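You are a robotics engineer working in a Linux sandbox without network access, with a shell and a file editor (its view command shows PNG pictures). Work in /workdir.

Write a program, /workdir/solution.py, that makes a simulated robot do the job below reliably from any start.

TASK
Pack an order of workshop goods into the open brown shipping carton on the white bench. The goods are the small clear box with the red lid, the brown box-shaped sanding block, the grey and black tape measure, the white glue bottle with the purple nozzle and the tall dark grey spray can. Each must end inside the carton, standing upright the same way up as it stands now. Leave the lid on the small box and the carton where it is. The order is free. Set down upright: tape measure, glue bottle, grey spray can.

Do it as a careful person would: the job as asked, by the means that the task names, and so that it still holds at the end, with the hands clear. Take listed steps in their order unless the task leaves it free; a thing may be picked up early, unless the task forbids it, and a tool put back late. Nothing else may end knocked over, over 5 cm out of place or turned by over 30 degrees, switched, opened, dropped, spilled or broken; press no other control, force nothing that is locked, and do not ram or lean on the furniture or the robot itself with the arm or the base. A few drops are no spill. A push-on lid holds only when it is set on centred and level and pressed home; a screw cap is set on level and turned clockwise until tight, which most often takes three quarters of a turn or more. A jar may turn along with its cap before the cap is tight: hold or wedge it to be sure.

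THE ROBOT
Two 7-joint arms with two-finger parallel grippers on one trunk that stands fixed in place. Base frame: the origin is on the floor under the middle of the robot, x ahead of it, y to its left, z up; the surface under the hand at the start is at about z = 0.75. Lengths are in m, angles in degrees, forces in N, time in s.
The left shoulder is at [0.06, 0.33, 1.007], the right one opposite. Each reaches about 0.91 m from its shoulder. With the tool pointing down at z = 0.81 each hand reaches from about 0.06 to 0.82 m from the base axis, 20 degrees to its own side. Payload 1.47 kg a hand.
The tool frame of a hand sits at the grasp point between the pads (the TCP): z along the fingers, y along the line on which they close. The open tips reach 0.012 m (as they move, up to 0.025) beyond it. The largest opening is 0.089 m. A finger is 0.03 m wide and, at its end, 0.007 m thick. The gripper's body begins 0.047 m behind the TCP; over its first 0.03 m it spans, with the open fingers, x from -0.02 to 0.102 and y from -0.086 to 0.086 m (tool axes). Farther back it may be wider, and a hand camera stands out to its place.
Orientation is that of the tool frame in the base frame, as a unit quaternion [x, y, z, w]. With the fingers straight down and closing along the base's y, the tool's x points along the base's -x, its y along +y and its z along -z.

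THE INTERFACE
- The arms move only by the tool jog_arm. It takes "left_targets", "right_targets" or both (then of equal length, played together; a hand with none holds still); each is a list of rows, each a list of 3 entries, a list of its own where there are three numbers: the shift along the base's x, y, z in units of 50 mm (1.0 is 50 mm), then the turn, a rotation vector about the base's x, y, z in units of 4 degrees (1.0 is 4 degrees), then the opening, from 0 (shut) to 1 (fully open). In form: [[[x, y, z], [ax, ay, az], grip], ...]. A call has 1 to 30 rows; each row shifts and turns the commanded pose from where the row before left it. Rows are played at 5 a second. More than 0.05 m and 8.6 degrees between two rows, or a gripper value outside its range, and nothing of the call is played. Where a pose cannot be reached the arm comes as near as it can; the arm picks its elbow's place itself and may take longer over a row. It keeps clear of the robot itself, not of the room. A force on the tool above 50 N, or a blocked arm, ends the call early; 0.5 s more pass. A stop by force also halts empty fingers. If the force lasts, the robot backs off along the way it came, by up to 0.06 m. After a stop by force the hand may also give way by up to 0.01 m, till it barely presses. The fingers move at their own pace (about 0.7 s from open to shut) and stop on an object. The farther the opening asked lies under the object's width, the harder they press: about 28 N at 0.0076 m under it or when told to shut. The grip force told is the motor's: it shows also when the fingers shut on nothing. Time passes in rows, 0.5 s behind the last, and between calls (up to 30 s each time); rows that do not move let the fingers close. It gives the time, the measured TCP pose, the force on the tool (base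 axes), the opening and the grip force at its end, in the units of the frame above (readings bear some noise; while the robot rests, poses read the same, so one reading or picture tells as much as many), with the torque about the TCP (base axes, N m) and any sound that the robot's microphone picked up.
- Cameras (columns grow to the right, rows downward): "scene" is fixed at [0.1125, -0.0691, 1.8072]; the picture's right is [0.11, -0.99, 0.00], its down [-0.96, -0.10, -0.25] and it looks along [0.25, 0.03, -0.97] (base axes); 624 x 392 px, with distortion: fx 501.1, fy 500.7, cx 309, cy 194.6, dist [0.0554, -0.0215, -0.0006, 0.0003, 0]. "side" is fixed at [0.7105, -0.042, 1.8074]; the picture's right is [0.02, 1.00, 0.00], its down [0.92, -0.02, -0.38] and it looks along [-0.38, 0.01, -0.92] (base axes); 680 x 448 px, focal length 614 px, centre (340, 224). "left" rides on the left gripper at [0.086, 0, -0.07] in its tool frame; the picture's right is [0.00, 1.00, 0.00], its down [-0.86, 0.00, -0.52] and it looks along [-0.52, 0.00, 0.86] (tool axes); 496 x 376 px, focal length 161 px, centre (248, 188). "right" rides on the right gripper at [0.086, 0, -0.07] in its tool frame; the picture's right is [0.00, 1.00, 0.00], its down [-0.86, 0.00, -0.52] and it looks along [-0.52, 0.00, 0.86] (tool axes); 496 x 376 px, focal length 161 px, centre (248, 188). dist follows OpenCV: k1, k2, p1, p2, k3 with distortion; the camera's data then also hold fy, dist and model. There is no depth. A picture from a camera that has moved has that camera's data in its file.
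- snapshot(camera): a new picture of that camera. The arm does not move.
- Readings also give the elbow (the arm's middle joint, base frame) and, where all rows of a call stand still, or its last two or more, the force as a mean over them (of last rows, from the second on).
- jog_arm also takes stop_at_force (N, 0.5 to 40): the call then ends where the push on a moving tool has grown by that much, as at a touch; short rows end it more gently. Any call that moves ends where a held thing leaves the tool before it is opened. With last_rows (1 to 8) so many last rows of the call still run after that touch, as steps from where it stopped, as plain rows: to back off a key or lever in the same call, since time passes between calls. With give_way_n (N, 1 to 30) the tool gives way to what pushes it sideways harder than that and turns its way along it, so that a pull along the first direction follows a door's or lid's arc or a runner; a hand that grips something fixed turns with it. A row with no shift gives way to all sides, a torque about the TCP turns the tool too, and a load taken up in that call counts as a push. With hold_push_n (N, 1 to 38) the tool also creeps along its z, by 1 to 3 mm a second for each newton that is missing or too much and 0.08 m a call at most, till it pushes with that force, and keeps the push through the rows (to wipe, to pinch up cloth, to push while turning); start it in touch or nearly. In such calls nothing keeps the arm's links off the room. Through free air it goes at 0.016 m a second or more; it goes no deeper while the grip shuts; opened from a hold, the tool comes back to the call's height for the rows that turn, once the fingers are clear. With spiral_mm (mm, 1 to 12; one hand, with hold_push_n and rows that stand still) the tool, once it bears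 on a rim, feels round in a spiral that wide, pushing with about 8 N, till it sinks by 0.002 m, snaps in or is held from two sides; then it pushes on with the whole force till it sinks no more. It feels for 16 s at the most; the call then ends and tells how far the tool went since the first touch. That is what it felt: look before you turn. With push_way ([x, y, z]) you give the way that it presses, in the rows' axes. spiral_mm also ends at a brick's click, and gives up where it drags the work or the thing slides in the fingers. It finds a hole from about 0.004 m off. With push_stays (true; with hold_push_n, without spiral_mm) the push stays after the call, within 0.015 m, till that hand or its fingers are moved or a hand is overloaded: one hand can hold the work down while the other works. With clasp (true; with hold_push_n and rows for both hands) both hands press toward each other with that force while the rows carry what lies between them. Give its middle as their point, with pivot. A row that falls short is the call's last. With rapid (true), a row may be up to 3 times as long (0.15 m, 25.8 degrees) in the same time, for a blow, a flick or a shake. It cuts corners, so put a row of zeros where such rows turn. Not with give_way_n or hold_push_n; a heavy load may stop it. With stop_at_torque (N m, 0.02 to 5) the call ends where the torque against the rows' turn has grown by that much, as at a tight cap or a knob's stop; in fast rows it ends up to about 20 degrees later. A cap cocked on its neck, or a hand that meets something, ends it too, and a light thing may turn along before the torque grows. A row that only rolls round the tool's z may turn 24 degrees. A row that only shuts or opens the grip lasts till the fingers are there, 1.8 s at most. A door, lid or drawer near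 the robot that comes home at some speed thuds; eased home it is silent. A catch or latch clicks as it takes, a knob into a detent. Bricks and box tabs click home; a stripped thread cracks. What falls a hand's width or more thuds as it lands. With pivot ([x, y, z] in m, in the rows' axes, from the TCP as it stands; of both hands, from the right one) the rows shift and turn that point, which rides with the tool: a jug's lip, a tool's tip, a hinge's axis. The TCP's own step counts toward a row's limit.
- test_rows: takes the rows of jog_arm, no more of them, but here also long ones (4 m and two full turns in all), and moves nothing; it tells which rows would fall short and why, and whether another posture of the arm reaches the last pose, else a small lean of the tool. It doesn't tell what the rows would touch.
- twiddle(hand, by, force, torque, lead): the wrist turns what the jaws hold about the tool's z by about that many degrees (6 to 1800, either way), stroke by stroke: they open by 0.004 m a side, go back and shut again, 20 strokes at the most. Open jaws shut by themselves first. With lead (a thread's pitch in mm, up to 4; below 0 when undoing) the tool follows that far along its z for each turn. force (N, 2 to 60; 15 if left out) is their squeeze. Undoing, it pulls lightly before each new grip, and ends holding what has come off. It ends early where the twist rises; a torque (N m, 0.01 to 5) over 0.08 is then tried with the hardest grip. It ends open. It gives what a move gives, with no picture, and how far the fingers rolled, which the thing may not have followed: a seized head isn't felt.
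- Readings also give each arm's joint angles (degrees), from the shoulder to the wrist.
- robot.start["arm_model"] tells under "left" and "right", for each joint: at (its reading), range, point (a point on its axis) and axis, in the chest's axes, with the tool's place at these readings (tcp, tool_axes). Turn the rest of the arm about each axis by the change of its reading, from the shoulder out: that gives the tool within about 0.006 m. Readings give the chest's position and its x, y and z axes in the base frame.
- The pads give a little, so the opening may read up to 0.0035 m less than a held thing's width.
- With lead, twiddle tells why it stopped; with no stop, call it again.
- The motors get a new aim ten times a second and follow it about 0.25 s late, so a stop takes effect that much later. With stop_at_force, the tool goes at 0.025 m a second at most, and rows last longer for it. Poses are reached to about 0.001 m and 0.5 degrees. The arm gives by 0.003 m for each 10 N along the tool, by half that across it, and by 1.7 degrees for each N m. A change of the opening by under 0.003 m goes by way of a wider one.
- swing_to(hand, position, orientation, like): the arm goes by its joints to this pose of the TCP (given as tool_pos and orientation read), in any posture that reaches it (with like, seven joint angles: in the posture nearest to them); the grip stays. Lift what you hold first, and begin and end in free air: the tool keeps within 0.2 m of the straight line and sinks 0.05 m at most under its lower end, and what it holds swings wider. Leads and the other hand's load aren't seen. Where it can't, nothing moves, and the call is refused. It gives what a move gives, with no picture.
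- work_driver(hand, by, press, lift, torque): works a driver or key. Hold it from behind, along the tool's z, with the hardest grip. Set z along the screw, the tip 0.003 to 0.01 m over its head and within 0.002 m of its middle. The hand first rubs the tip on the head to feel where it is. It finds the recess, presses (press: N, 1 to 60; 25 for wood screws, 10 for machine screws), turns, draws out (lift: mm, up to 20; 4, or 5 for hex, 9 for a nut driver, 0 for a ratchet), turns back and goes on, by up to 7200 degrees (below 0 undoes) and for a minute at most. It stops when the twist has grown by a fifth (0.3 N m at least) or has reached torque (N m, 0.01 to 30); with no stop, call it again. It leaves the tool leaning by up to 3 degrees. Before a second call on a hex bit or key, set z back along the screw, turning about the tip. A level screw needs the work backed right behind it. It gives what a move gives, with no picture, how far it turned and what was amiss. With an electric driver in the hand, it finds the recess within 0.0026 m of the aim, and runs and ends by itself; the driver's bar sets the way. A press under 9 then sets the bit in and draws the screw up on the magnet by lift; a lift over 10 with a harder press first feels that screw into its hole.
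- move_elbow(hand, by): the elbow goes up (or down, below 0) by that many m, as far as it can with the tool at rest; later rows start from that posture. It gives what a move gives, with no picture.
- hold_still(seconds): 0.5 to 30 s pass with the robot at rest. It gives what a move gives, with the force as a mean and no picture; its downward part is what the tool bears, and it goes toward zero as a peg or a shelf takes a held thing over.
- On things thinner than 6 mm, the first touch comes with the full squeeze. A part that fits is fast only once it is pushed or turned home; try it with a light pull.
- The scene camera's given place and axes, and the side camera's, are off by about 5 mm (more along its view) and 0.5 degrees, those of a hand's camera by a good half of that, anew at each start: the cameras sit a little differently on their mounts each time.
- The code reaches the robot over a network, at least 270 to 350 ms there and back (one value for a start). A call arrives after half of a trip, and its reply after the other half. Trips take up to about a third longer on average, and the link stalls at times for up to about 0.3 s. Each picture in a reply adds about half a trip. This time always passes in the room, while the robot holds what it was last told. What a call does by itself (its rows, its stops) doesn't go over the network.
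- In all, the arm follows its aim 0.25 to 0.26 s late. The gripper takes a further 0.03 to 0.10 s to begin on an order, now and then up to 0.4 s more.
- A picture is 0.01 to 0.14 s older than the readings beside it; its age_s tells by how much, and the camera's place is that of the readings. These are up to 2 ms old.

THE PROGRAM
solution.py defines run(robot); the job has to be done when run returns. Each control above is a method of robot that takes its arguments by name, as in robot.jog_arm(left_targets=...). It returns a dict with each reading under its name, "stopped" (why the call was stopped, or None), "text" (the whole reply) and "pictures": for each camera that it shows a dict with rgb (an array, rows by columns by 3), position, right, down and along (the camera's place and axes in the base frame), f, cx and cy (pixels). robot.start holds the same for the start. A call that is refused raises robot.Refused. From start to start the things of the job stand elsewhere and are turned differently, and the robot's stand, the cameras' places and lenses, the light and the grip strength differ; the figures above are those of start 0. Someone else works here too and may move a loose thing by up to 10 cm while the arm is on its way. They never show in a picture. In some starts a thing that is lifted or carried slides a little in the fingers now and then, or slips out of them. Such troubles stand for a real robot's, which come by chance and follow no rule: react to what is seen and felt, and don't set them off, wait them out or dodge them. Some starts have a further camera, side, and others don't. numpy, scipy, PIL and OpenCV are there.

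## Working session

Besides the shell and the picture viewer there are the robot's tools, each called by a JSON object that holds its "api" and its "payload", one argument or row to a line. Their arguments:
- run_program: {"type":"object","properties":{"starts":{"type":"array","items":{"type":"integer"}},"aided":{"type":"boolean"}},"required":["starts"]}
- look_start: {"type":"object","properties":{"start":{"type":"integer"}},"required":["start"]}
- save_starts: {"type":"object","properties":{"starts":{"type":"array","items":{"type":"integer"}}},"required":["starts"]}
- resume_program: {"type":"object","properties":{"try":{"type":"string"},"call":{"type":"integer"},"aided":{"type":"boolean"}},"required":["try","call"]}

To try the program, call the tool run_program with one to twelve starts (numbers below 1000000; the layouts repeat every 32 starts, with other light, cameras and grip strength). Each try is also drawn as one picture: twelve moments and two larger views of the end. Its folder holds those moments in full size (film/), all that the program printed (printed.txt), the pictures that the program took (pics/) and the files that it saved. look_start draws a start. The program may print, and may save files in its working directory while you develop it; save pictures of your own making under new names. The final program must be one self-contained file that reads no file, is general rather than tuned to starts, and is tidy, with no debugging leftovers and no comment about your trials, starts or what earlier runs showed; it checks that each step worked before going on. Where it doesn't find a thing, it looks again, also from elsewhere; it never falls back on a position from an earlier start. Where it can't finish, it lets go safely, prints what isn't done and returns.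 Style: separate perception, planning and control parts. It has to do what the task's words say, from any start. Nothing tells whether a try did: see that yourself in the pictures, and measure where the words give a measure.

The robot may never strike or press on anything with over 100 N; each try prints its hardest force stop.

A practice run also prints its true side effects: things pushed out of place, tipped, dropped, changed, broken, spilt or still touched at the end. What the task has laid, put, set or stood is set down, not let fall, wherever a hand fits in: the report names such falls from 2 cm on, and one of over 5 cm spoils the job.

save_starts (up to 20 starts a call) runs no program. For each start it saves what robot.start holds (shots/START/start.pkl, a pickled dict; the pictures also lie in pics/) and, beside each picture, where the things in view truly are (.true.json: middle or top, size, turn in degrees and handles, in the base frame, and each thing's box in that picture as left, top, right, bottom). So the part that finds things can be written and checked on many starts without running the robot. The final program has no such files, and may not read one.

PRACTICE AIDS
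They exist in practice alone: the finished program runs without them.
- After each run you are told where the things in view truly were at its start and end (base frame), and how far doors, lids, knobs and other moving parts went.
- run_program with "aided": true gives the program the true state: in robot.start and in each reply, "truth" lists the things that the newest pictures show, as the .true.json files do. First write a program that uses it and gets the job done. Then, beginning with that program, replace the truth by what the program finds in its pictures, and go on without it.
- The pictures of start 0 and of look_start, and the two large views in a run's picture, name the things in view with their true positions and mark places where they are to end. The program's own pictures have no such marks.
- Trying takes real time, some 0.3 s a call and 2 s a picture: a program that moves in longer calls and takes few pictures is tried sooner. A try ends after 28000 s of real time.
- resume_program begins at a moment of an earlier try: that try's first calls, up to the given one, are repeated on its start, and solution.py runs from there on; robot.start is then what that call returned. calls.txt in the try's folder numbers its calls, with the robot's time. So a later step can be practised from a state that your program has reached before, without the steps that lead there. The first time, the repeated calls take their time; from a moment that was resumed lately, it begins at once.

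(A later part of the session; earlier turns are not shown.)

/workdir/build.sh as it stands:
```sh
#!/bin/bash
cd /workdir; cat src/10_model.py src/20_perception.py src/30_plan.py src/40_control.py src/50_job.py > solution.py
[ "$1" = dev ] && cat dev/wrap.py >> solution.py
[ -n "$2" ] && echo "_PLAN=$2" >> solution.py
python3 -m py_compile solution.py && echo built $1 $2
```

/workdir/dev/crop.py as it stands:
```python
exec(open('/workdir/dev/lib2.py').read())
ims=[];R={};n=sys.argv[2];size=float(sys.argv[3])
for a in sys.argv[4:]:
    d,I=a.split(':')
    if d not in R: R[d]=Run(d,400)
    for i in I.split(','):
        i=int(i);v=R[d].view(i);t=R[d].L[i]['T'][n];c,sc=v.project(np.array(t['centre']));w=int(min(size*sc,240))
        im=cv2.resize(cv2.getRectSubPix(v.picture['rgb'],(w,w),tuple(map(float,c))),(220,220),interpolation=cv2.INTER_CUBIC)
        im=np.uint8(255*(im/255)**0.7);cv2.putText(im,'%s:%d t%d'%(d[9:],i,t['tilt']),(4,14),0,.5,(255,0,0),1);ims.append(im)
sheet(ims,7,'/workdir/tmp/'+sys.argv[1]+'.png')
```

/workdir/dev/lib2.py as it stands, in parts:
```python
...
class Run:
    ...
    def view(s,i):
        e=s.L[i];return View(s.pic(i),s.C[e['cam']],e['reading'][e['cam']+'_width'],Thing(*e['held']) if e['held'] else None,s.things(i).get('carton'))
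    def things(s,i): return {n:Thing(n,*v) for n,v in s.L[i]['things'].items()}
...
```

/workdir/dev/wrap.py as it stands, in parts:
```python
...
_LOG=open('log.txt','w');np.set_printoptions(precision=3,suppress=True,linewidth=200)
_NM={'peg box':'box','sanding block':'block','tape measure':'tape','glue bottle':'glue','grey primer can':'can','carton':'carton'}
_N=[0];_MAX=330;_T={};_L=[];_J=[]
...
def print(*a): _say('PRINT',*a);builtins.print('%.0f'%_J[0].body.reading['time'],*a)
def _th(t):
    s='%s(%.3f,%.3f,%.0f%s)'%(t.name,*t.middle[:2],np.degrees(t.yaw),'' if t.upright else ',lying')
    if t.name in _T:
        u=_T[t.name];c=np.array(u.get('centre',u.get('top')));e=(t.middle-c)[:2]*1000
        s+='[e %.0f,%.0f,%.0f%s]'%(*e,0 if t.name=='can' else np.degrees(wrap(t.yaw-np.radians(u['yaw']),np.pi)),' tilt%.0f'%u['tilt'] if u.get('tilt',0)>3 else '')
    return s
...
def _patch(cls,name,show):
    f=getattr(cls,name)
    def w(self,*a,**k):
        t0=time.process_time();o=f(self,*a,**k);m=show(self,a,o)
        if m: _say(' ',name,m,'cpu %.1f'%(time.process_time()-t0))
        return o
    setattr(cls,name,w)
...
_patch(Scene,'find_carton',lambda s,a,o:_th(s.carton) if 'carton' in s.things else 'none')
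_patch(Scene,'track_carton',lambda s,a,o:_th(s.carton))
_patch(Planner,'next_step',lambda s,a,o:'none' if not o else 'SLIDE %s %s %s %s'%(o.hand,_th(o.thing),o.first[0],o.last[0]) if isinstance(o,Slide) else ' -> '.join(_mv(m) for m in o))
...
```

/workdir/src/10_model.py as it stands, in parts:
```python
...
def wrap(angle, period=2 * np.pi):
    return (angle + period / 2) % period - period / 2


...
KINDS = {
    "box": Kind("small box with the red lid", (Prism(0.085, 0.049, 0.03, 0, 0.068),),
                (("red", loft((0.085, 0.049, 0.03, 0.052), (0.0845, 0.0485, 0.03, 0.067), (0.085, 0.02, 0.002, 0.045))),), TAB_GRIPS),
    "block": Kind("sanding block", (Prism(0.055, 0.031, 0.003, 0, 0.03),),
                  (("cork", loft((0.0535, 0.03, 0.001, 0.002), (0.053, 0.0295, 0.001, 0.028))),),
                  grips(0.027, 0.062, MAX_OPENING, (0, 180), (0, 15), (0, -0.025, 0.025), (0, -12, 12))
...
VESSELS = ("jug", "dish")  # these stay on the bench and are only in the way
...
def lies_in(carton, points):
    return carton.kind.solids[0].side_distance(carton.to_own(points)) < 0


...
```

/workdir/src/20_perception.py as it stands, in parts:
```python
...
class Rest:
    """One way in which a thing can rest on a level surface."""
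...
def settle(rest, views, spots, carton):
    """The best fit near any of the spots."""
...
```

View /workdir/tmp/c.png

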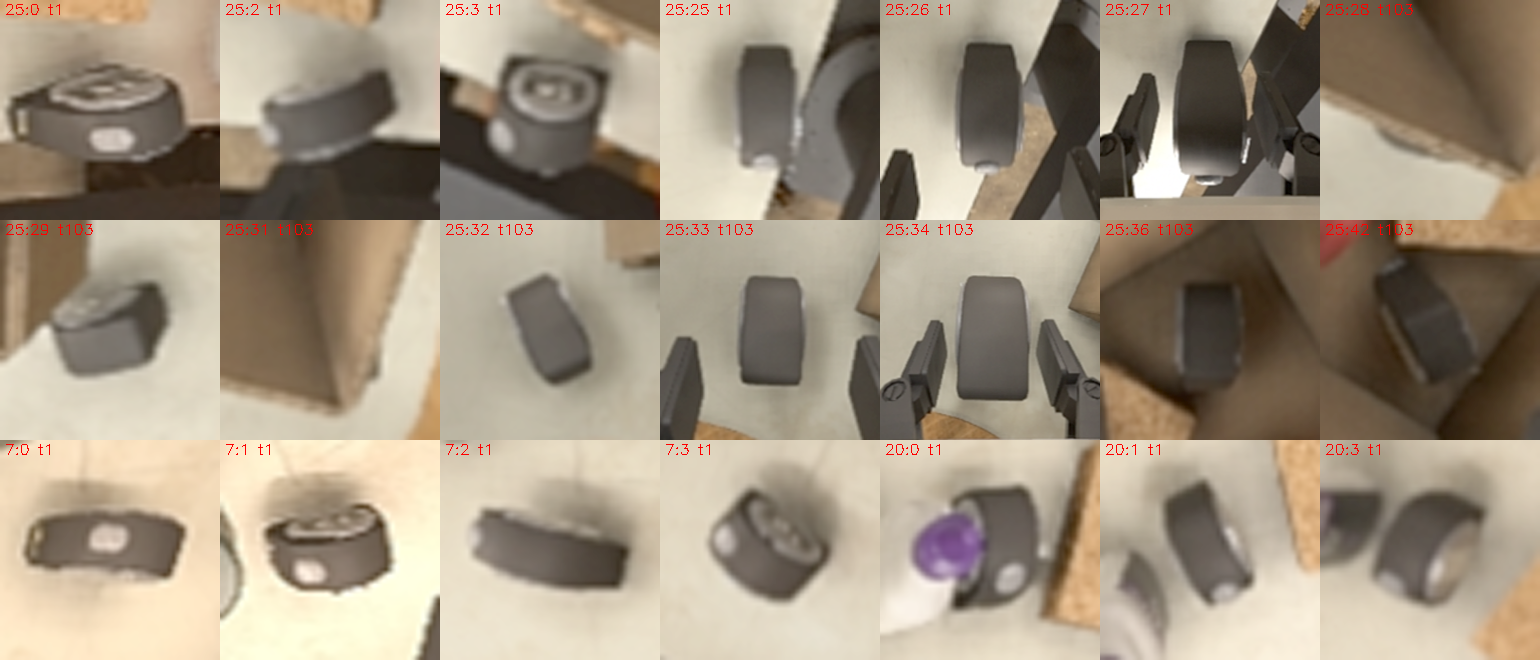

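```bash
cd /workdir; cat > dev/troll.py <<'EOF'
exec(open('/workdir/dev/lib2.py').read())
RS=[Rest('tape'),Rest('tape',(0,103)),Rest('tape',(0,90)),Rest('tape',(0,180))]
for r in RS[1:]:
    r.origin[2]-=min(c[:,2].min() for _,c in r.parts)-0.001;r.parts=[(a,c@r.axes.T+r.origin) for a,c in KINDS['tape'].parts]
def test(R,I):
    V=[R.view(i) for i in I];t=R.L[I[-1]]['T']['tape'];c=R.things(I[-1])['carton'];o=[]
    for r in RS:
        sp=np.array([[*t['centre'][:2],.75+.006*lies_in(c,np.array(t['centre'])),np.radians(t['yaw'])+k] for k in(0,np.pi)])
        o.append(max(settle(r,V,s[None],c).quality for s in sp))
    return 't%d '%t['tilt']+' '.join('%.2f'%x for x in o)
R=Run('016_start25',60)
for I in([29],[32],[33],[34],[32,33],[29,32,33],[36],[42]): print(I,test(R,I))
for d in sorted(glob.glob('/workdir/runs/01[56]*')):
    R=Run(d.split('/')[-1],60);I=None
    for i,e in enumerate(R.L):
        if e['tag'].startswith('close_on') and 'tape' in e['things'] and R.L[i-1]['tag'].startswith('hover') and np.linalg.norm(e['things']['tape'][0][:2]-e['reading'][e['cam']+'_tool_pos'][:2])<.04: I=i;break
    if I: print(R.name,'survey',test(R,[0,1,2,3,4,5,6][:6]+[6]),'| hover',test(R,[I-1]),'| low',test(R,[I]),'| grip',test(R,[I+1]),flush=True)
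EOF
python3 dev/troll.py
```

```text
[29] t103 0.46 0.51 0.44 0.38
[32] t103 0.67 0.70 0.69 0.58
[33] t103 0.66 0.67 0.67 0.48
[34] t103 0.60 0.74 0.66 0.50
[32, 33] t103 0.70 0.70 0.72 0.49
[29, 32, 33] t103 0.65 0.63 0.66 0.48
[36] t103 0.51 0.53 0.51 0.43
[42] t103 0.49 0.51 0.48 0.47
015_start11 survey t1 0.58 0.55 0.55 0.46 | hover t1 0.72 0.75 0.71 0.61 | low t1 0.77 0.72 0.71 0.55 | grip t1 0.75 0.71 0.70 0.49
015_start20 survey t1 0.45 0.44 0.44 0.35 | hover t1 0.47 0.46 0.40 0.34 | low t1 0.54 0.52 0.49 0.35 | grip t1 0.48 0.40 0.55 0.38
015_start21 survey t1 0.49 0.44 0.45 0.38 | hover t1 0.61 0.60 0.63 0.56 | low t1 0.71 0.64 0.70 0.57 | grip t1 0.64 0.73 0.72 0.68
015_start24 survey t1 0.64 0.57 0.56 0.47 | hover t1 0.53 0.45 0.49 0.35 | low t1 0.72 0.62 0.57 0.41 | grip t1 0.64 0.47 0.43 0.40
015_start25 survey t1 0.53 0.49 0.48 0.42 | hover t1 0.60 0.73 0.59 0.50 | low t1 0.62 0.61 0.63 0.50 | grip t1 0.63 0.61 0.62 0.45
015_start26 survey t1 0.70 0.65 0.64 0.54 | hover t1 0.51 0.52 0.50 0.48 | low t1 0.57 0.64 0.62 0.62 | grip t1 0.56 0.51 0.52 0.49
015_start3 survey t1 0.63 0.59 0.60 0.51 | hover t1 0.64 0.63 0.65 0.58 | low t1 0.70 0.63 0.72 0.60 | grip t1 0.64 0.69 0.71 0.64
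015_start4 survey t1 0.55 0.51 0.52 0.43 | hover t1 0.55 0.46 0.48 0.36 | low t1 0.63 0.55 0.51 0.35 | grip t1 0.66 0.46 0.48 0.40
016_start10 survey t1 0.46 0.43 0.44 0.37 | hover t1 0.62 0.60 0.65 0.53 | low t1 0.71 0.62 0.74 0.58 | grip t1 0.73 0.73 0.75 0.59
016_start20 survey t1 0.50 0.47 0.48 0.37 | hover t1 0.46 0.43 0.45 0.33 | low t1 0.54 0.54 0.49 0.36 | grip t1 0.53 0.39 0.41 0.43
016_start25 survey t1 0.51 0.47 0.48 0.42 | hover t1 0.55 0.55 0.56 0.51 | low t1 0.65 0.60 0.60 0.50 | grip t1 0.62 0.53 0.61 0.52
016_start6 survey t1 0.59 0.54 0.52 0.44 | hover t1 0.68 0.65 0.69 0.57 | low t1 0.71 0.63 0.76 0.63 | grip t1 0.64 0.74 0.75 0.64
016_start7 survey t1 0.58 0.57 0.56 0.48 | hover t1 0.61 0.67 0.59 0.53 | low t1 0.71 0.65 0.68 0.53 | grip t1 0.70 0.69 0.65 0.45
016_start8 survey t1 0.56 0.50 0.51 0.42 | hover t1 0.65 0.64 0.66 0.59 | low t1 0.73 0.67 0.76 0.61 | grip t1 0.66 0.64 0.77 0.58
```

```bash
cd /workdir; grep "pic" runs/016_start7/log.txt | awk '$1>=390 && $1<=530' | cut -c1-50 | tr '\n' ';'; echo; grep "pic" runs/016_start20/log.txt | awk '$1>=340 && $1<=470' | cut -c1-50 | tr '\n' ';'; echo; grep "pic" runs/016_start6/log.txt | awk '$1>=300 && $1<=400' | cut -c1-50 | tr '\n' ';'; grep -h "find tape" runs/016_start20/log.txt runs/016_start6/log.txt | cut -c1-120
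```

```text
394   pic 39 right close_on<transfer<take;409   pic 40 left hover<slide<take;429   pic 41 left slide<take<pack;438   pic 42 left hover<close_on<transfer;447   pic 43 left close_on<transfer<take;452   pic 44 left close_on<transfer<take;472   pic 45 left check_place<set_down<transfer;493   pic 46 left transfer<take<pack;508   pic 47 right hover<close_on<transfer;518   pic 48 right close_on<transfer<take;523   pic 49 right close_on<transfer<take;
352   pic 34 right transfer<take<pack;362   pic 35 left hover<close_on<transfer;372   pic 36 left close_on<transfer<take;377   pic 37 left close_on<transfer<take;389   pic 38 left hover<close_on<transfer;399   pic 39 left close_on<transfer<take;404   pic 40 left close_on<transfer<take;415   pic 41 left check_place<set_down<transfer;436   pic 42 left transfer<take<pack;450   pic 43 right hover<close_on<transfer;459   pic 44 right close_on<transfer<take;464   pic 45 right close_on<transfer<take;
315   pic 27 left hover<close_on<transfer;324   pic 28 left hover<close_on<transfer;330   pic 29 left look_over<search_after<take;334   pic 30 left look_over<search_after<take;345   pic 31 right look_over<look_into_carton<sear;349   pic 32 right look_over<look_into_carton<sear;371   pic 33 right hover<close_on<transfer;380   pic 34 right close_on<transfer<take;386   pic 35 right close_on<transfer<take;51   find tape(0.479,0.115,175)[e 1,1,-5] q0.51 c6.0 cpu 3.0
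234   find tape(0.484,0.140,161,lying)[e 1,5,-3 tilt46] q0.53 c4.0 cpu 1.7
48   find tape(0.396,0.007,69)[e 1,-0,2] q0.59 c4.8 cpu 3.1
290   find tape(0.471,0.378,132)[e 9,377,-2] q0.44 c3.4 cpu 1.7
349   find tape(0.462,-0.000,130)[e -0,-1,-4] q0.63 c2.1 cpu 2.1
```

```bash
cd /workdir; python3 dev/crop.py c tape 0.14 016_start7:39,40,42,43,44,46,47,48,49 016_start20:35,36,37,39,40,42,43,44 016_start6:27,28,33,34
```

```text
(no output)
```

View /workdir/tmp/c.png

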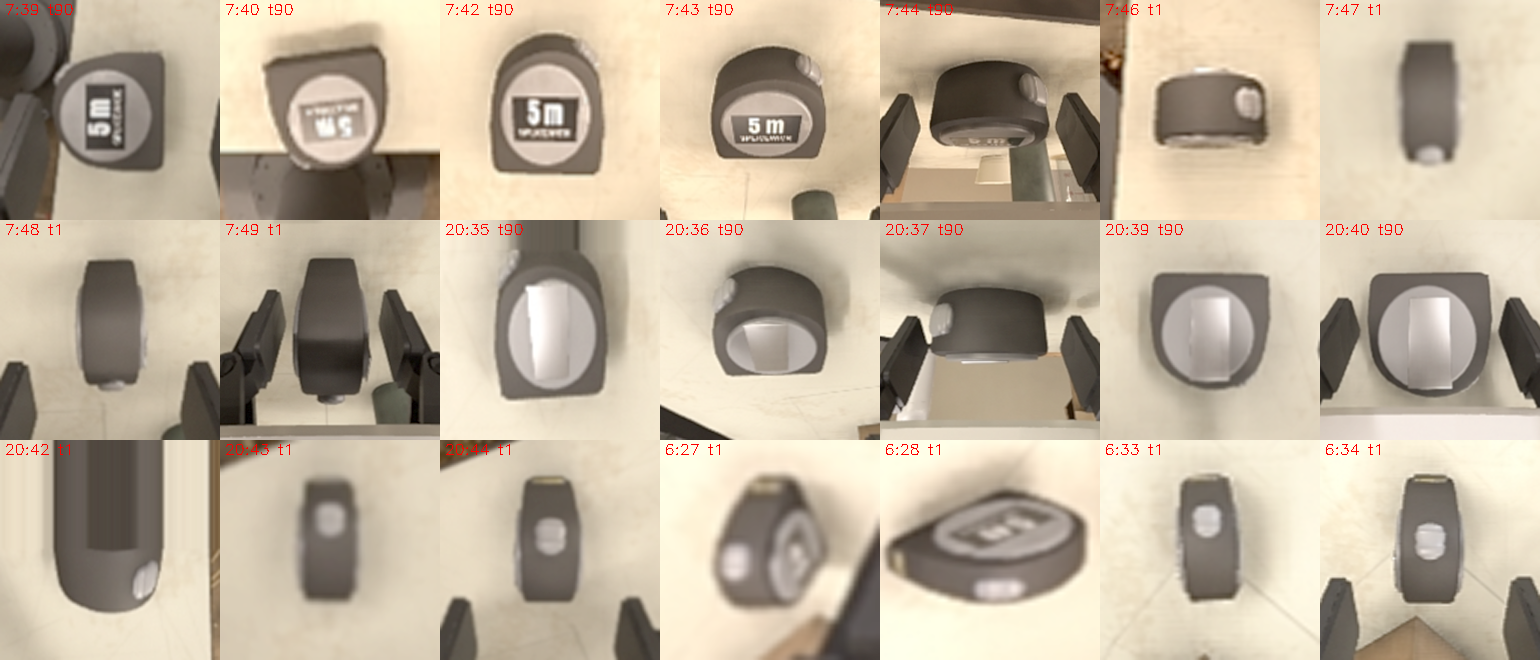

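```bash
cd /workdir; sed -i "s/'carton':'carton'}/'carton':'carton','measuring jug':'jug','latex dish':'dish'}/" dev/wrap.py; python3 - <<'EOF'
p='/workdir/dev/wrap.py';s=open(p).read()
s=s.replace("_patch(Scene,'track_carton'","_patch(Scene,'find_vessels',lambda s,a,o:' '.join(_th(s.things[n]) for n in VESSELS if n in s.things))\n_patch(Scene,'track_carton'")
open(p,'w').write(s)
EOF
./build.sh dev
```

```text
built dev
```

{"api": "run_program", "payload": {
  "starts": [25,7,10,17,24,12,13],
  "aided": true
}}

```text
start 25: the program ran to its end; ended at 799 s after 262 calls; force stops 0; side effects: none; picture: runs/018_start25/film.png
truly, at the start (base frame, m): peg box middle [0.3, -0.29, 0.78], turned -90.0 degrees; carton top [0.57, -0.101, 0.756], turned -90.0 degrees; sanding block middle [0.358, -0.1, 0.765], turned 82.0 degrees; tape measure middle [0.264, -0.126, 0.783], turned 106.0 degrees; glue bottle middle [0.441, 0.334, 0.837], turned -56.0 degrees; grey primer can middle [0.321, 0.339, 0.857], turned 127.0 degrees; open cardboard box middle [0.567, -0.103, 0.86], turned -90.0 degrees; measuring jug middle [0.635, 0.29, 0.822], turned -30.0 degrees; lid middle [0.3, -0.29, 0.809], turned -90.0 degrees; latex dish middle [0.65, 0.116, 0.775], turned -90.0 degrees; long coir sheet middle [0.375, -0.479, 0.751], its own corners [[0.176, -0.414, 0.751], [0.178, -0.514, 0.751], [0.572, -0.576, 0.751], [0.579, -0.396, 0.751]], 100% lying open; pale coir ply middle [0.365, -0.479, 0.752], its own corners [[0.196, -0.415, 0.752], [0.199, -0.514, 0.752], [0.532, -0.576, 0.752], [0.537, -0.393, 0.752]], 100% lying open; fine coir wisp middle [0.56, -0.64, 0.754]
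truly, at the end (base frame, m): peg box middle [0.612, -0.037, 0.786], turned 75.0 degrees; carton top [0.57, -0.101, 0.756], turned -90.0 degrees; sanding block middle [0.581, -0.188, 0.771], turned -105.0 degrees; tape measure middle [0.305, -0.109, 0.783], turned 86.0 degrees; glue bottle middle [0.514, -0.004, 0.843], turned -49.0 degrees; grey primer can middle [0.508, -0.131, 0.863], turned -139.0 degrees; narrow coir offcut middle [0.255, -0.632, 0.753], its own corners [[0.213, -0.627, 0.753], [0.225, -0.659, 0.753], [0.293, -0.635, 0.753], [0.289, -0.608, 0.753]], 100% lying open; pointed coir offcut middle [0.217, -0.632, 0.751], its own corners [[0.139, -0.634, 0.751], [0.139, -0.64, 0.751], [0.297, -0.633, 0.751], [0.292, -0.604, 0.751]], 100% lying open; shaggy coir mat middle [0.317, -0.718, 0.751], its own corners [[0.121, -0.682, 0.748], [0.129, -0.755, 0.749], [0.508, -0.761, 0.752], [0.513, -0.676, 0.752]], 100% lying open; pale coir ply middle [0.365, -0.479, 0.752], its own corners [[0.196, -0.415, 0.752], [0.199, -0.514, 0.752], [0.532, -0.576, 0.752], [0.537, -0.393, 0.752]], 100% lying open; long coir sheet middle [0.375, -0.479, 0.751], its own corners [[0.176, -0.414, 0.751], [0.178, -0.514, 0.751], [0.572, -0.576, 0.751], [0.579, -0.396, 0.751]], 100% lying open; coir fluff middle [0.187, -0.733, 0.758]; tiny coir wisp middle [0.216, -0.398, 0.754]
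329 Looking again: this grip on the tape measure lacks room.
341 Looking again: this grip on the tape measure lacks room.
352 Looking again: this grip on the tape measure lacks room.
363 Looking again: this grip on the tape measure lacks room.
374 Looking again: this grip on the tape measure lacks room.
386 Looking again: this grip on the tape measure lacks room.
397 Looking again: this grip on the tape measure lacks room.
408 Looking again: this grip on the tape measure lacks room.
442 Looking again: the tape measure slipped out of the fingers.
480 Looking again: this grip on the tape measure lacks room.
516 Looking again: the tape measure slipped out of the fingers.
569 Looking again: this grip on the tape measure lacks room.
597 Looking again: the glue bottle is no longer between the fingers.
630 Looking again: the glue bottle slipped out of the fingers.
669 Looking again: this grip on the glue bottle lacks room.
798 Not standing in the carton: tape measure.

start 7: the program ran to its end; ended at 925 s after 330 calls; force stops 0; side effects: primer can tipped; primer can on the floor; picture: runs/018_start7/film.png
truly, at the start (base frame, m): peg box middle [0.35, -0.34, 0.78], turned -90.0 degrees; carton top [0.638, -0.272, 0.756], turned -4.0 degrees; sanding block middle [0.343, -0.18, 0.765], turned -44.0 degrees; tape measure middle [0.412, -0.008, 0.783], turned 76.0 degrees; glue bottle middle [0.418, 0.387, 0.837], turned -56.0 degrees; grey primer can middle [0.501, 0.071, 0.857], turned 179.0 degrees; lid middle [0.35, -0.34, 0.809], turned -90.0 degrees; open cardboard box middle [0.64, -0.275, 0.86], turned -4.0 degrees; measuring jug middle [0.685, 0.24, 0.822], turned -30.0 degrees; latex dish middle [0.7, 0.065, 0.775], turned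 -90.0 degrees; pale coir ply middle [0.415, -0.529, 0.752], its own corners [[0.246, -0.465, 0.752], [0.249, -0.564, 0.752], [0.582, -0.626, 0.752], [0.587, -0.443, 0.752]], 100% lying open; long coir sheet middle [0.425, -0.529, 0.751], its own corners [[0.226, -0.464, 0.751], [0.228, -0.564, 0.751], [0.622, -0.626, 0.751], [0.629, -0.446, 0.751]], 100% lying open; tiny coir wisp middle [0.266, -0.448, 0.754]
truly, at the end (base frame, m): carton top [0.638, -0.272, 0.756], turned -4.0 degrees; sanding block middle [0.711, -0.316, 0.771], turned -49.0 degrees; tape measure middle [0.567, -0.321, 0.789], turned -109.0 degrees; glue bottle middle [0.739, -0.211, 0.843], turned -111.0 degrees; grey primer can middle [0.242, -0.159, 0.026], turned 144.0 degrees; open cardboard box middle [0.64, -0.275, 0.86], turned -4.0 degrees; lid middle [0.581, -0.216, 0.815], turned -19.0 degrees
105 Looking again: the small box with the red lid is no longer between the fingers.
141 Looking again: the small box with the red lid is no longer between the fingers.
399 Looking again: the spray can is at another place now.
417 Looking again: the spray can is at another place now.
436 Looking again: the spray can is at another place now.
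571 Looking again: the spray can is not seen standing where it was put.
646 Looking again: the spray can slipped out of the fingers.
924 ~~~~~^^
  File "solution.py", line 1692, in run
    self.pack()
    ~~~~~~~~~^^
  File "solution.py", line 1675, in pack
    self.inspect(waiting)
    ~~~~~~~~~~~~^^^^^^^^^
  File "solution.py", line 1685, in inspect
    self.survey()
    ~~~~~~~~~~~^^
  File "solution.py", line 1462, in survey
    views += self.look_over(hand, [(x, SIDE[hand] * y) for x, y in places])
             ~~~~~~~~~~~~~~^^^^^^^^^^^^^^^^^^^^^^^^^^^^^^^^^^^^^^^^^^^^^^^^
  File "solution.py", line 1443, in look_over
    pictures.append(self.body.picture(hand))
                    ~~~~~~~~~~~~~~~~~^^^^^^
  File "solution.py", line 1313, in picture
    return self.robot.snapshot(camera=hand)["pictures"][hand]
           ~~~~~~~~~~~~~~~~~~~^^^^^^^^^^^^^
  File "solution.py", line 1743, in g
    if _N[0]>_MAX: raise RuntimeError('call limit')
                   ^^^^^^^^^^^^^^^^^^^^^^^^^^^^^^^^
RuntimeError: call limit

start 10: the program ran to its end; ended at 424 s after 142 calls; force stops 0; side effects: none; picture: runs/018_start10/film.png
truly, at the start (base frame, m): peg box middle [0.35, -0.29, 0.78], turned -90.0 degrees; carton top [0.662, -0.17, 0.756], turned 94.0 degrees; sanding block middle [0.368, -0.011, 0.765], turned -88.0 degrees; tape measure middle [0.471, 0.16, 0.783], turned 73.0 degrees; glue bottle middle [0.398, 0.318, 0.837], turned 165.0 degrees; grey primer can middle [0.461, 0.033, 0.857], turned -142.0 degrees; lid middle [0.35, -0.29, 0.809], turned -90.0 degrees; open cardboard box middle [0.665, -0.168, 0.86], turned 94.0 degrees; measuring jug middle [0.685, 0.29, 0.822], turned -30.0 degrees; latex dish middle [0.7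, 0.115, 0.775], turned -90.0 degrees; tiny coir wisp middle [0.266, -0.398, 0.754]; pale coir ply middle [0.415, -0.479, 0.752], its own corners [[0.246, -0.415, 0.752], [0.249, -0.514, 0.752], [0.582, -0.576, 0.752], [0.587, -0.393, 0.752]], 100% lying open; long coir sheet middle [0.425, -0.479, 0.751], its own corners [[0.226, -0.414, 0.751], [0.228, -0.514, 0.751], [0.622, -0.576, 0.751], [0.629, -0.396, 0.751]], 100% lying open
truly, at the end (base frame, m): peg box middle [0.704, -0.109, 0.786], turned -102.0 degrees; carton top [0.662, -0.17, 0.756], turned 94.0 degrees; sanding block middle [0.65, -0.263, 0.771], turned 94.0 degrees; tape measure middle [0.601, -0.09, 0.789], turned -27.0 degrees; glue bottle middle [0.736, -0.247, 0.843], turned 54.0 degrees; grey primer can middle [0.588, -0.158, 0.863], turned -138.0 degrees; narrow coir offcut middle [0.305, -0.632, 0.753], its own corners [[0.263, -0.627, 0.753], [0.275, -0.659, 0.753], [0.343, -0.635, 0.753], [0.339, -0.608, 0.753]], 100% lying open; pointed coir offcut middle [0.267, -0.632, 0.751], its own corners [[0.189, -0.634, 0.751], [0.189, -0.64, 0.751], [0.347, -0.633, 0.751], [0.342, -0.604, 0.751]], 100% lying open; coir fluff middle [0.237, -0.733, 0.758]; shaggy coir mat middle [0.367, -0.718, 0.751], its own corners [[0.171, -0.682, 0.748], [0.178, -0.755, 0.749], [0.558, -0.761, 0.752], [0.563, -0.676, 0.752]], 100% lying open; pale coir ply middle [0.415, -0.479, 0.752], its own corners [[0.246, -0.415, 0.752], [0.249, -0.514, 0.752], [0.582, -0.576, 0.752], [0.587, -0.393, 0.752]], 100% lying open; long coir sheet middle [0.425, -0.479, 0.751], its own corners [[0.226, -0.414, 0.751], [0.228, -0.514, 0.751], [0.622, -0.576, 0.751], [0.629, -0.396, 0.751]], 100% lying open; tiny coir wisp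 middle [0.266, -0.398, 0.754]
216 Looking again: the tape measure slipped out of the fingers.
423 All goods stand in the carton.

start 17: the program ran to its end; ended at 799 s after 303 calls; force stops 0; side effects: glue tipped; glue on the floor; picture: runs/018_start17/film.png
truly, at the start (base frame, m): peg box middle [0.35, -0.34, 0.78], turned -90.0 degrees; carton top [0.719, -0.228, 0.756], turned 158.0 degrees; sanding block middle [0.409, -0.181, 0.765], turned 106.0 degrees; tape measure middle [0.373, -0.069, 0.783], turned 145.0 degrees; glue bottle middle [0.466, 0.357, 0.837], turned -58.0 degrees; grey primer can middle [0.455, 0.113, 0.857], turned 40.0 degrees; lid middle [0.35, -0.34, 0.809], turned -90.0 degrees; open cardboard box middle [0.718, -0.225, 0.86], turned 158.0 degrees; tiny coir wisp middle [0.266, -0.448, 0.754]; measuring jug middle [0.685, 0.24, 0.822], turned -30.0 degrees; latex dish middle [0.7, 0.065, 0.775], turned -90.0 degrees
truly, at the end (base frame, m): peg box middle [0.795, -0.206, 0.786], turned 173.0 degrees; carton top [0.719, -0.228, 0.756], turned 158.0 degrees; sanding block middle [0.645, -0.177, 0.771], turned 173.0 degrees; tape measure middle [0.651, -0.266, 0.789], turned 83.0 degrees; glue bottle middle [0.671, 0.993, 0.021], turned -156.0 degrees; grey primer can middle [0.789, -0.301, 0.863], turned -133.0 degrees; narrow coir offcut middle [0.305, -0.682, 0.753], its own corners [[0.263, -0.677, 0.753], [0.275, -0.709, 0.753], [0.343, -0.685, 0.753], [0.339, -0.658, 0.753]], 100% lying open; pointed coir offcut middle [0.267, -0.682, 0.751], its own corners [[0.189, -0.684, 0.751], [0.189, -0.69, 0.751], [0.347, -0.683, 0.751], [0.342, -0.654, 0.751]], 100% lying open; tiny coir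 wisp middle [0.266, -0.448, 0.754]; pale coir ply middle [0.415, -0.529, 0.752], its own corners [[0.246, -0.465, 0.752], [0.249, -0.564, 0.752], [0.582, -0.626, 0.752], [0.587, -0.443, 0.752]], 100% lying open; long coir sheet middle [0.425, -0.529, 0.751], its own corners [[0.226, -0.464, 0.751], [0.228, -0.564, 0.751], [0.622, -0.626, 0.751], [0.629, -0.446, 0.751]], 100% lying open; coir fluff middle [0.237, -0.783, 0.758]; shaggy coir mat middle [0.367, -0.768, 0.751], its own corners [[0.171, -0.732, 0.748], [0.178, -0.805, 0.749], [0.558, -0.811, 0.752], [0.563, -0.726, 0.752]], 100% lying open
288 Looking again: the glue bottle slipped out of the fingers.
347 Looking again: the glue bottle slipped out of the fingers.
799 Not standing in the carton: glue bottle.

start 24: the program ran to its end; ended at 385 s after 125 calls; force stops 0; side effects: none; picture: runs/018_start24/film.png
truly, at the start (base frame, m): peg box middle [0.35, -0.34, 0.78], turned -90.0 degrees; carton top [0.62, -0.151, 0.756], turned -90.0 degrees; sanding block middle [0.385, -0.189, 0.765], turned 22.0 degrees; tape measure middle [0.432, -0.053, 0.783], turned -94.0 degrees; glue bottle middle [0.46, 0.339, 0.837], turned -113.0 degrees; grey primer can middle [0.317, 0.284, 0.858], turned 16.0 degrees; narrow coir offcut middle [0.305, -0.682, 0.753], its own corners [[0.263, -0.677, 0.753], [0.275, -0.709, 0.753], [0.343, -0.685, 0.753], [0.339, -0.658, 0.753]], 100% lying open; pointed coir offcut middle [0.267, -0.682, 0.751], its own corners [[0.189, -0.684, 0.751], [0.189, -0.69, 0.751], [0.347, -0.683, 0.751], [0.342, -0.654, 0.751]], 100% lying open; shaggy coir mat middle [0.367, -0.768, 0.751], its own corners [[0.171, -0.732, 0.748], [0.179, -0.805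, 0.749], [0.558, -0.811, 0.752], [0.563, -0.726, 0.752]], 100% lying open; pale coir ply middle [0.415, -0.529, 0.752], its own corners [[0.246, -0.465, 0.752], [0.249, -0.564, 0.752], [0.582, -0.626, 0.752], [0.587, -0.443, 0.752]], 100% lying open; long coir sheet middle [0.425, -0.529, 0.751], its own corners [[0.226, -0.464, 0.751], [0.228, -0.564, 0.751], [0.622, -0.626, 0.751], [0.629, -0.446, 0.751]], 100% lying open; coir fluff middle [0.237, -0.783, 0.758]; tiny coir wisp middle [0.266, -0.448, 0.754]; lid middle [0.35, -0.34, 0.809], turned -90.0 degrees; fine coir wisp middle [0.61, -0.69, 0.754]; measuring jug middle [0.685, 0.24, 0.822], turned -30.0 degrees
truly, at the end (base frame, m): peg box middle [0.66, -0.102, 0.786], turned -105.0 degrees; carton top [0.62, -0.151, 0.756], turned -90.0 degrees; sanding block middle [0.592, -0.239, 0.771], turned -61.0 degrees; tape measure middle [0.553, -0.152, 0.789], turned 60.0 degrees; glue bottle middle [0.569, -0.055, 0.843], turned -69.0 degrees; grey primer can middle [0.685, -0.231, 0.863], turned -112.0 degrees; narrow coir offcut middle [0.305, -0.682, 0.753], its own corners [[0.263, -0.677, 0.753], [0.275, -0.709, 0.753], [0.343, -0.685, 0.753], [0.339, -0.658, 0.753]], 100% lying open; pointed coir offcut middle [0.267, -0.682, 0.751], its own corners [[0.189, -0.684, 0.751], [0.189, -0.69, 0.751], [0.347, -0.683, 0.751], [0.342, -0.654, 0.751]], 100% lying open; pale coir ply middle [0.415, -0.529, 0.752], its own corners [[0.246, -0.465, 0.752], [0.249, -0.564, 0.752], [0.582, -0.626, 0.752], [0.587, -0.443, 0.752]], 100% lying open; tiny coir wisp middle [0.266, -0.448, 0.754]; long coir sheet middle [0.425, -0.529, 0.751], its own corners [[0.226, -0.464, 0.751], [0.228, -0.564, 0.751], [0.622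, -0.626, 0.751], [0.629, -0.446, 0.751]], 100% lying open; coir fluff middle [0.237, -0.783, 0.758]; shaggy coir mat middle [0.367, -0.768, 0.751], its own corners [[0.171, -0.732, 0.748], [0.179, -0.805, 0.749], [0.558, -0.811, 0.752], [0.563, -0.726, 0.752]], 100% lying open
253 Looking again: this grip on the glue bottle lacks room.
385 All goods stand in the carton.

start 12: the program ran to its end; ended at 424 s after 132 calls; force stops 0; side effects: none; picture: runs/018_start12/film.png
truly, at the start (base frame, m): peg box middle [0.35, -0.34, 0.78], turned -90.0 degrees; carton top [0.65, -0.225, 0.756], turned 93.0 degrees; sanding block middle [0.35, -0.16, 0.765], turned -90.0 degrees; tape measure middle [0.397, -0.062, 0.783], turned -166.0 degrees; glue bottle middle [0.491, 0.297, 0.837], turned 62.0 degrees; grey primer can middle [0.383, 0.173, 0.857], turned -85.0 degrees; lid middle [0.35, -0.34, 0.809], turned -90.0 degrees; open cardboard box middle [0.653, -0.223, 0.86], turned 93.0 degrees; tiny coir wisp middle [0.266, -0.448, 0.754]; pale coir ply middle [0.415, -0.529, 0.752], its own corners [[0.246, -0.465, 0.752], [0.249, -0.564, 0.752], [0.582, -0.626, 0.752], [0.587, -0.443, 0.752]], 100% lying open; long coir sheet middle [0.425, -0.529, 0.751], its own corners [[0.226, -0.464, 0.751], [0.228, -0.564, 0.751], [0.622, -0.626, 0.751], [0.629, -0.446, 0.751]], 100% lying open; measuring jug middle [0.685, 0.24, 0.822], turned -30.0 degrees
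truly, at the end (base frame, m): peg box middle [0.684, -0.169, 0.786], turned 78.0 degrees; carton top [0.65, -0.225, 0.756], turned 93.0 degrees; sanding block middle [0.627, -0.315, 0.771], turned 123.0 degrees; tape measure middle [0.587, -0.144, 0.789], turned -27.0 degrees; glue bottle middle [0.71, -0.317, 0.843], turned -68.0 degrees; grey primer can middle [0.578, -0.212, 0.863], turned 98.0 degrees; narrow coir offcut middle [0.305, -0.682, 0.753], its own corners [[0.263, -0.677, 0.753], [0.275, -0.709, 0.753], [0.343, -0.685, 0.753], [0.339, -0.658, 0.753]], 100% lying open; pointed coir offcut middle [0.267, -0.682, 0.751], its own corners [[0.189, -0.684, 0.751], [0.189, -0.69, 0.751], [0.347, -0.683, 0.751], [0.342, -0.654, 0.751]], 100% lying open; pale coir ply middle [0.415, -0.529, 0.752], its own corners [[0.246, -0.465, 0.752], [0.249, -0.564, 0.752], [0.582, -0.626, 0.752], [0.587, -0.443, 0.752]], 100% lying open; tiny coir wisp middle [0.266, -0.448, 0.754]; long coir sheet middle [0.425, -0.529, 0.751], its own corners [[0.226, -0.464, 0.751], [0.228, -0.564, 0.751], [0.622, -0.626, 0.751], [0.629, -0.446, 0.751]], 100% lying open; coir fluff middle [0.237, -0.783, 0.758]; shaggy coir mat middle [0.367, -0.768, 0.751], its own corners [[0.171, -0.732, 0.748], [0.178, -0.805, 0.749], [0.558, -0.811, 0.752], [0.563, -0.726, 0.752]], 100% lying open
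284 Looking again: the glue bottle is no longer between the fingers.
424 All goods stand in the carton.

start 13: the program ran to its end; ended at 452 s after 146 calls; force stops 0; side effects: none; picture: runs/018_start13/film.png
truly, at the start (base frame, m): peg box middle [0.35, -0.34, 0.78], turned -90.0 degrees; carton top [0.664, -0.208, 0.756], turned -19.0 degrees; sanding block middle [0.36, -0.085, 0.765], turned -170.0 degrees; tape measure middle [0.343, 0.048, 0.783], turned -143.0 degrees; glue bottle middle [0.365, 0.32, 0.837], turned 110.0 degrees; grey primer can middle [0.522, 0.081, 0.857], turned 67.0 degrees; lid middle [0.35, -0.34, 0.809], turned -90.0 degrees; open cardboard box middle [0.665, -0.211, 0.86], turned -19.0 degrees; tiny coir wisp middle [0.266, -0.448, 0.754]; pale coir ply middle [0.415, -0.529, 0.752], its own corners [[0.246, -0.465, 0.752], [0.249, -0.564, 0.752], [0.582, -0.626, 0.752], [0.587, -0.443, 0.752]], 100% lying open; long coir sheet middle [0.425, -0.529, 0.751], its own corners [[0.226, -0.464, 0.751], [0.228, -0.564, 0.751], [0.622, -0.626, 0.751], [0.629, -0.446, 0.751]], 100% lying open; measuring jug middle [0.685, 0.24, 0.822], turned -30.0 degrees; latex dish middle [0.7, 0.065, 0.775], turned -90.0 degrees
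truly, at the end (base frame, m): peg box middle [0.602, -0.239, 0.786], turned -4.0 degrees; carton top [0.664, -0.208, 0.756], turned -19.0 degrees; sanding block middle [0.763, -0.209, 0.771], turned 176.0 degrees; tape measure middle [0.602, -0.134, 0.789], turned 117.0 degrees; glue bottle middle [0.746, -0.294, 0.843], turned -39.0 degrees; grey primer can middle [0.674, -0.135, 0.863], turned 48.0 degrees; narrow coir offcut middle [0.305, -0.682, 0.753], its own corners [[0.263, -0.677, 0.753], [0.275, -0.709, 0.753], [0.343, -0.685, 0.753], [0.339, -0.658, 0.753]], 100% lying open; pointed coir offcut middle [0.267, -0.682, 0.751], its own corners [[0.189, -0.684, 0.751], [0.189, -0.69, 0.751], [0.347, -0.683, 0.751], [0.342, -0.654, 0.751]], 100% lying open; pale coir ply middle [0.415, -0.529, 0.752], its own corners [[0.246, -0.465, 0.752], [0.249, -0.564, 0.752], [0.582, -0.626, 0.752], [0.587, -0.443, 0.752]], 100% lying open; tiny coir wisp middle [0.266, -0.448, 0.754]; long coir sheet middle [0.425, -0.529, 0.751], its own corners [[0.226, -0.464, 0.751], [0.228, -0.564, 0.751], [0.622, -0.626, 0.751], [0.629, -0.446, 0.751]], 100% lying open; coir fluff middle [0.237, -0.783, 0.758]; shaggy coir mat middle [0.367, -0.768, 0.751], its own corners [[0.171, -0.732, 0.748], [0.178, -0.805, 0.749], [0.558, -0.811, 0.752], [0.563, -0.726, 0.752]], 100% lying open
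221 Looking again: the tape measure slipped out of the fingers.
264 Looking again: this grip on the tape measure lacks room.
452 All goods stand in the carton.
```

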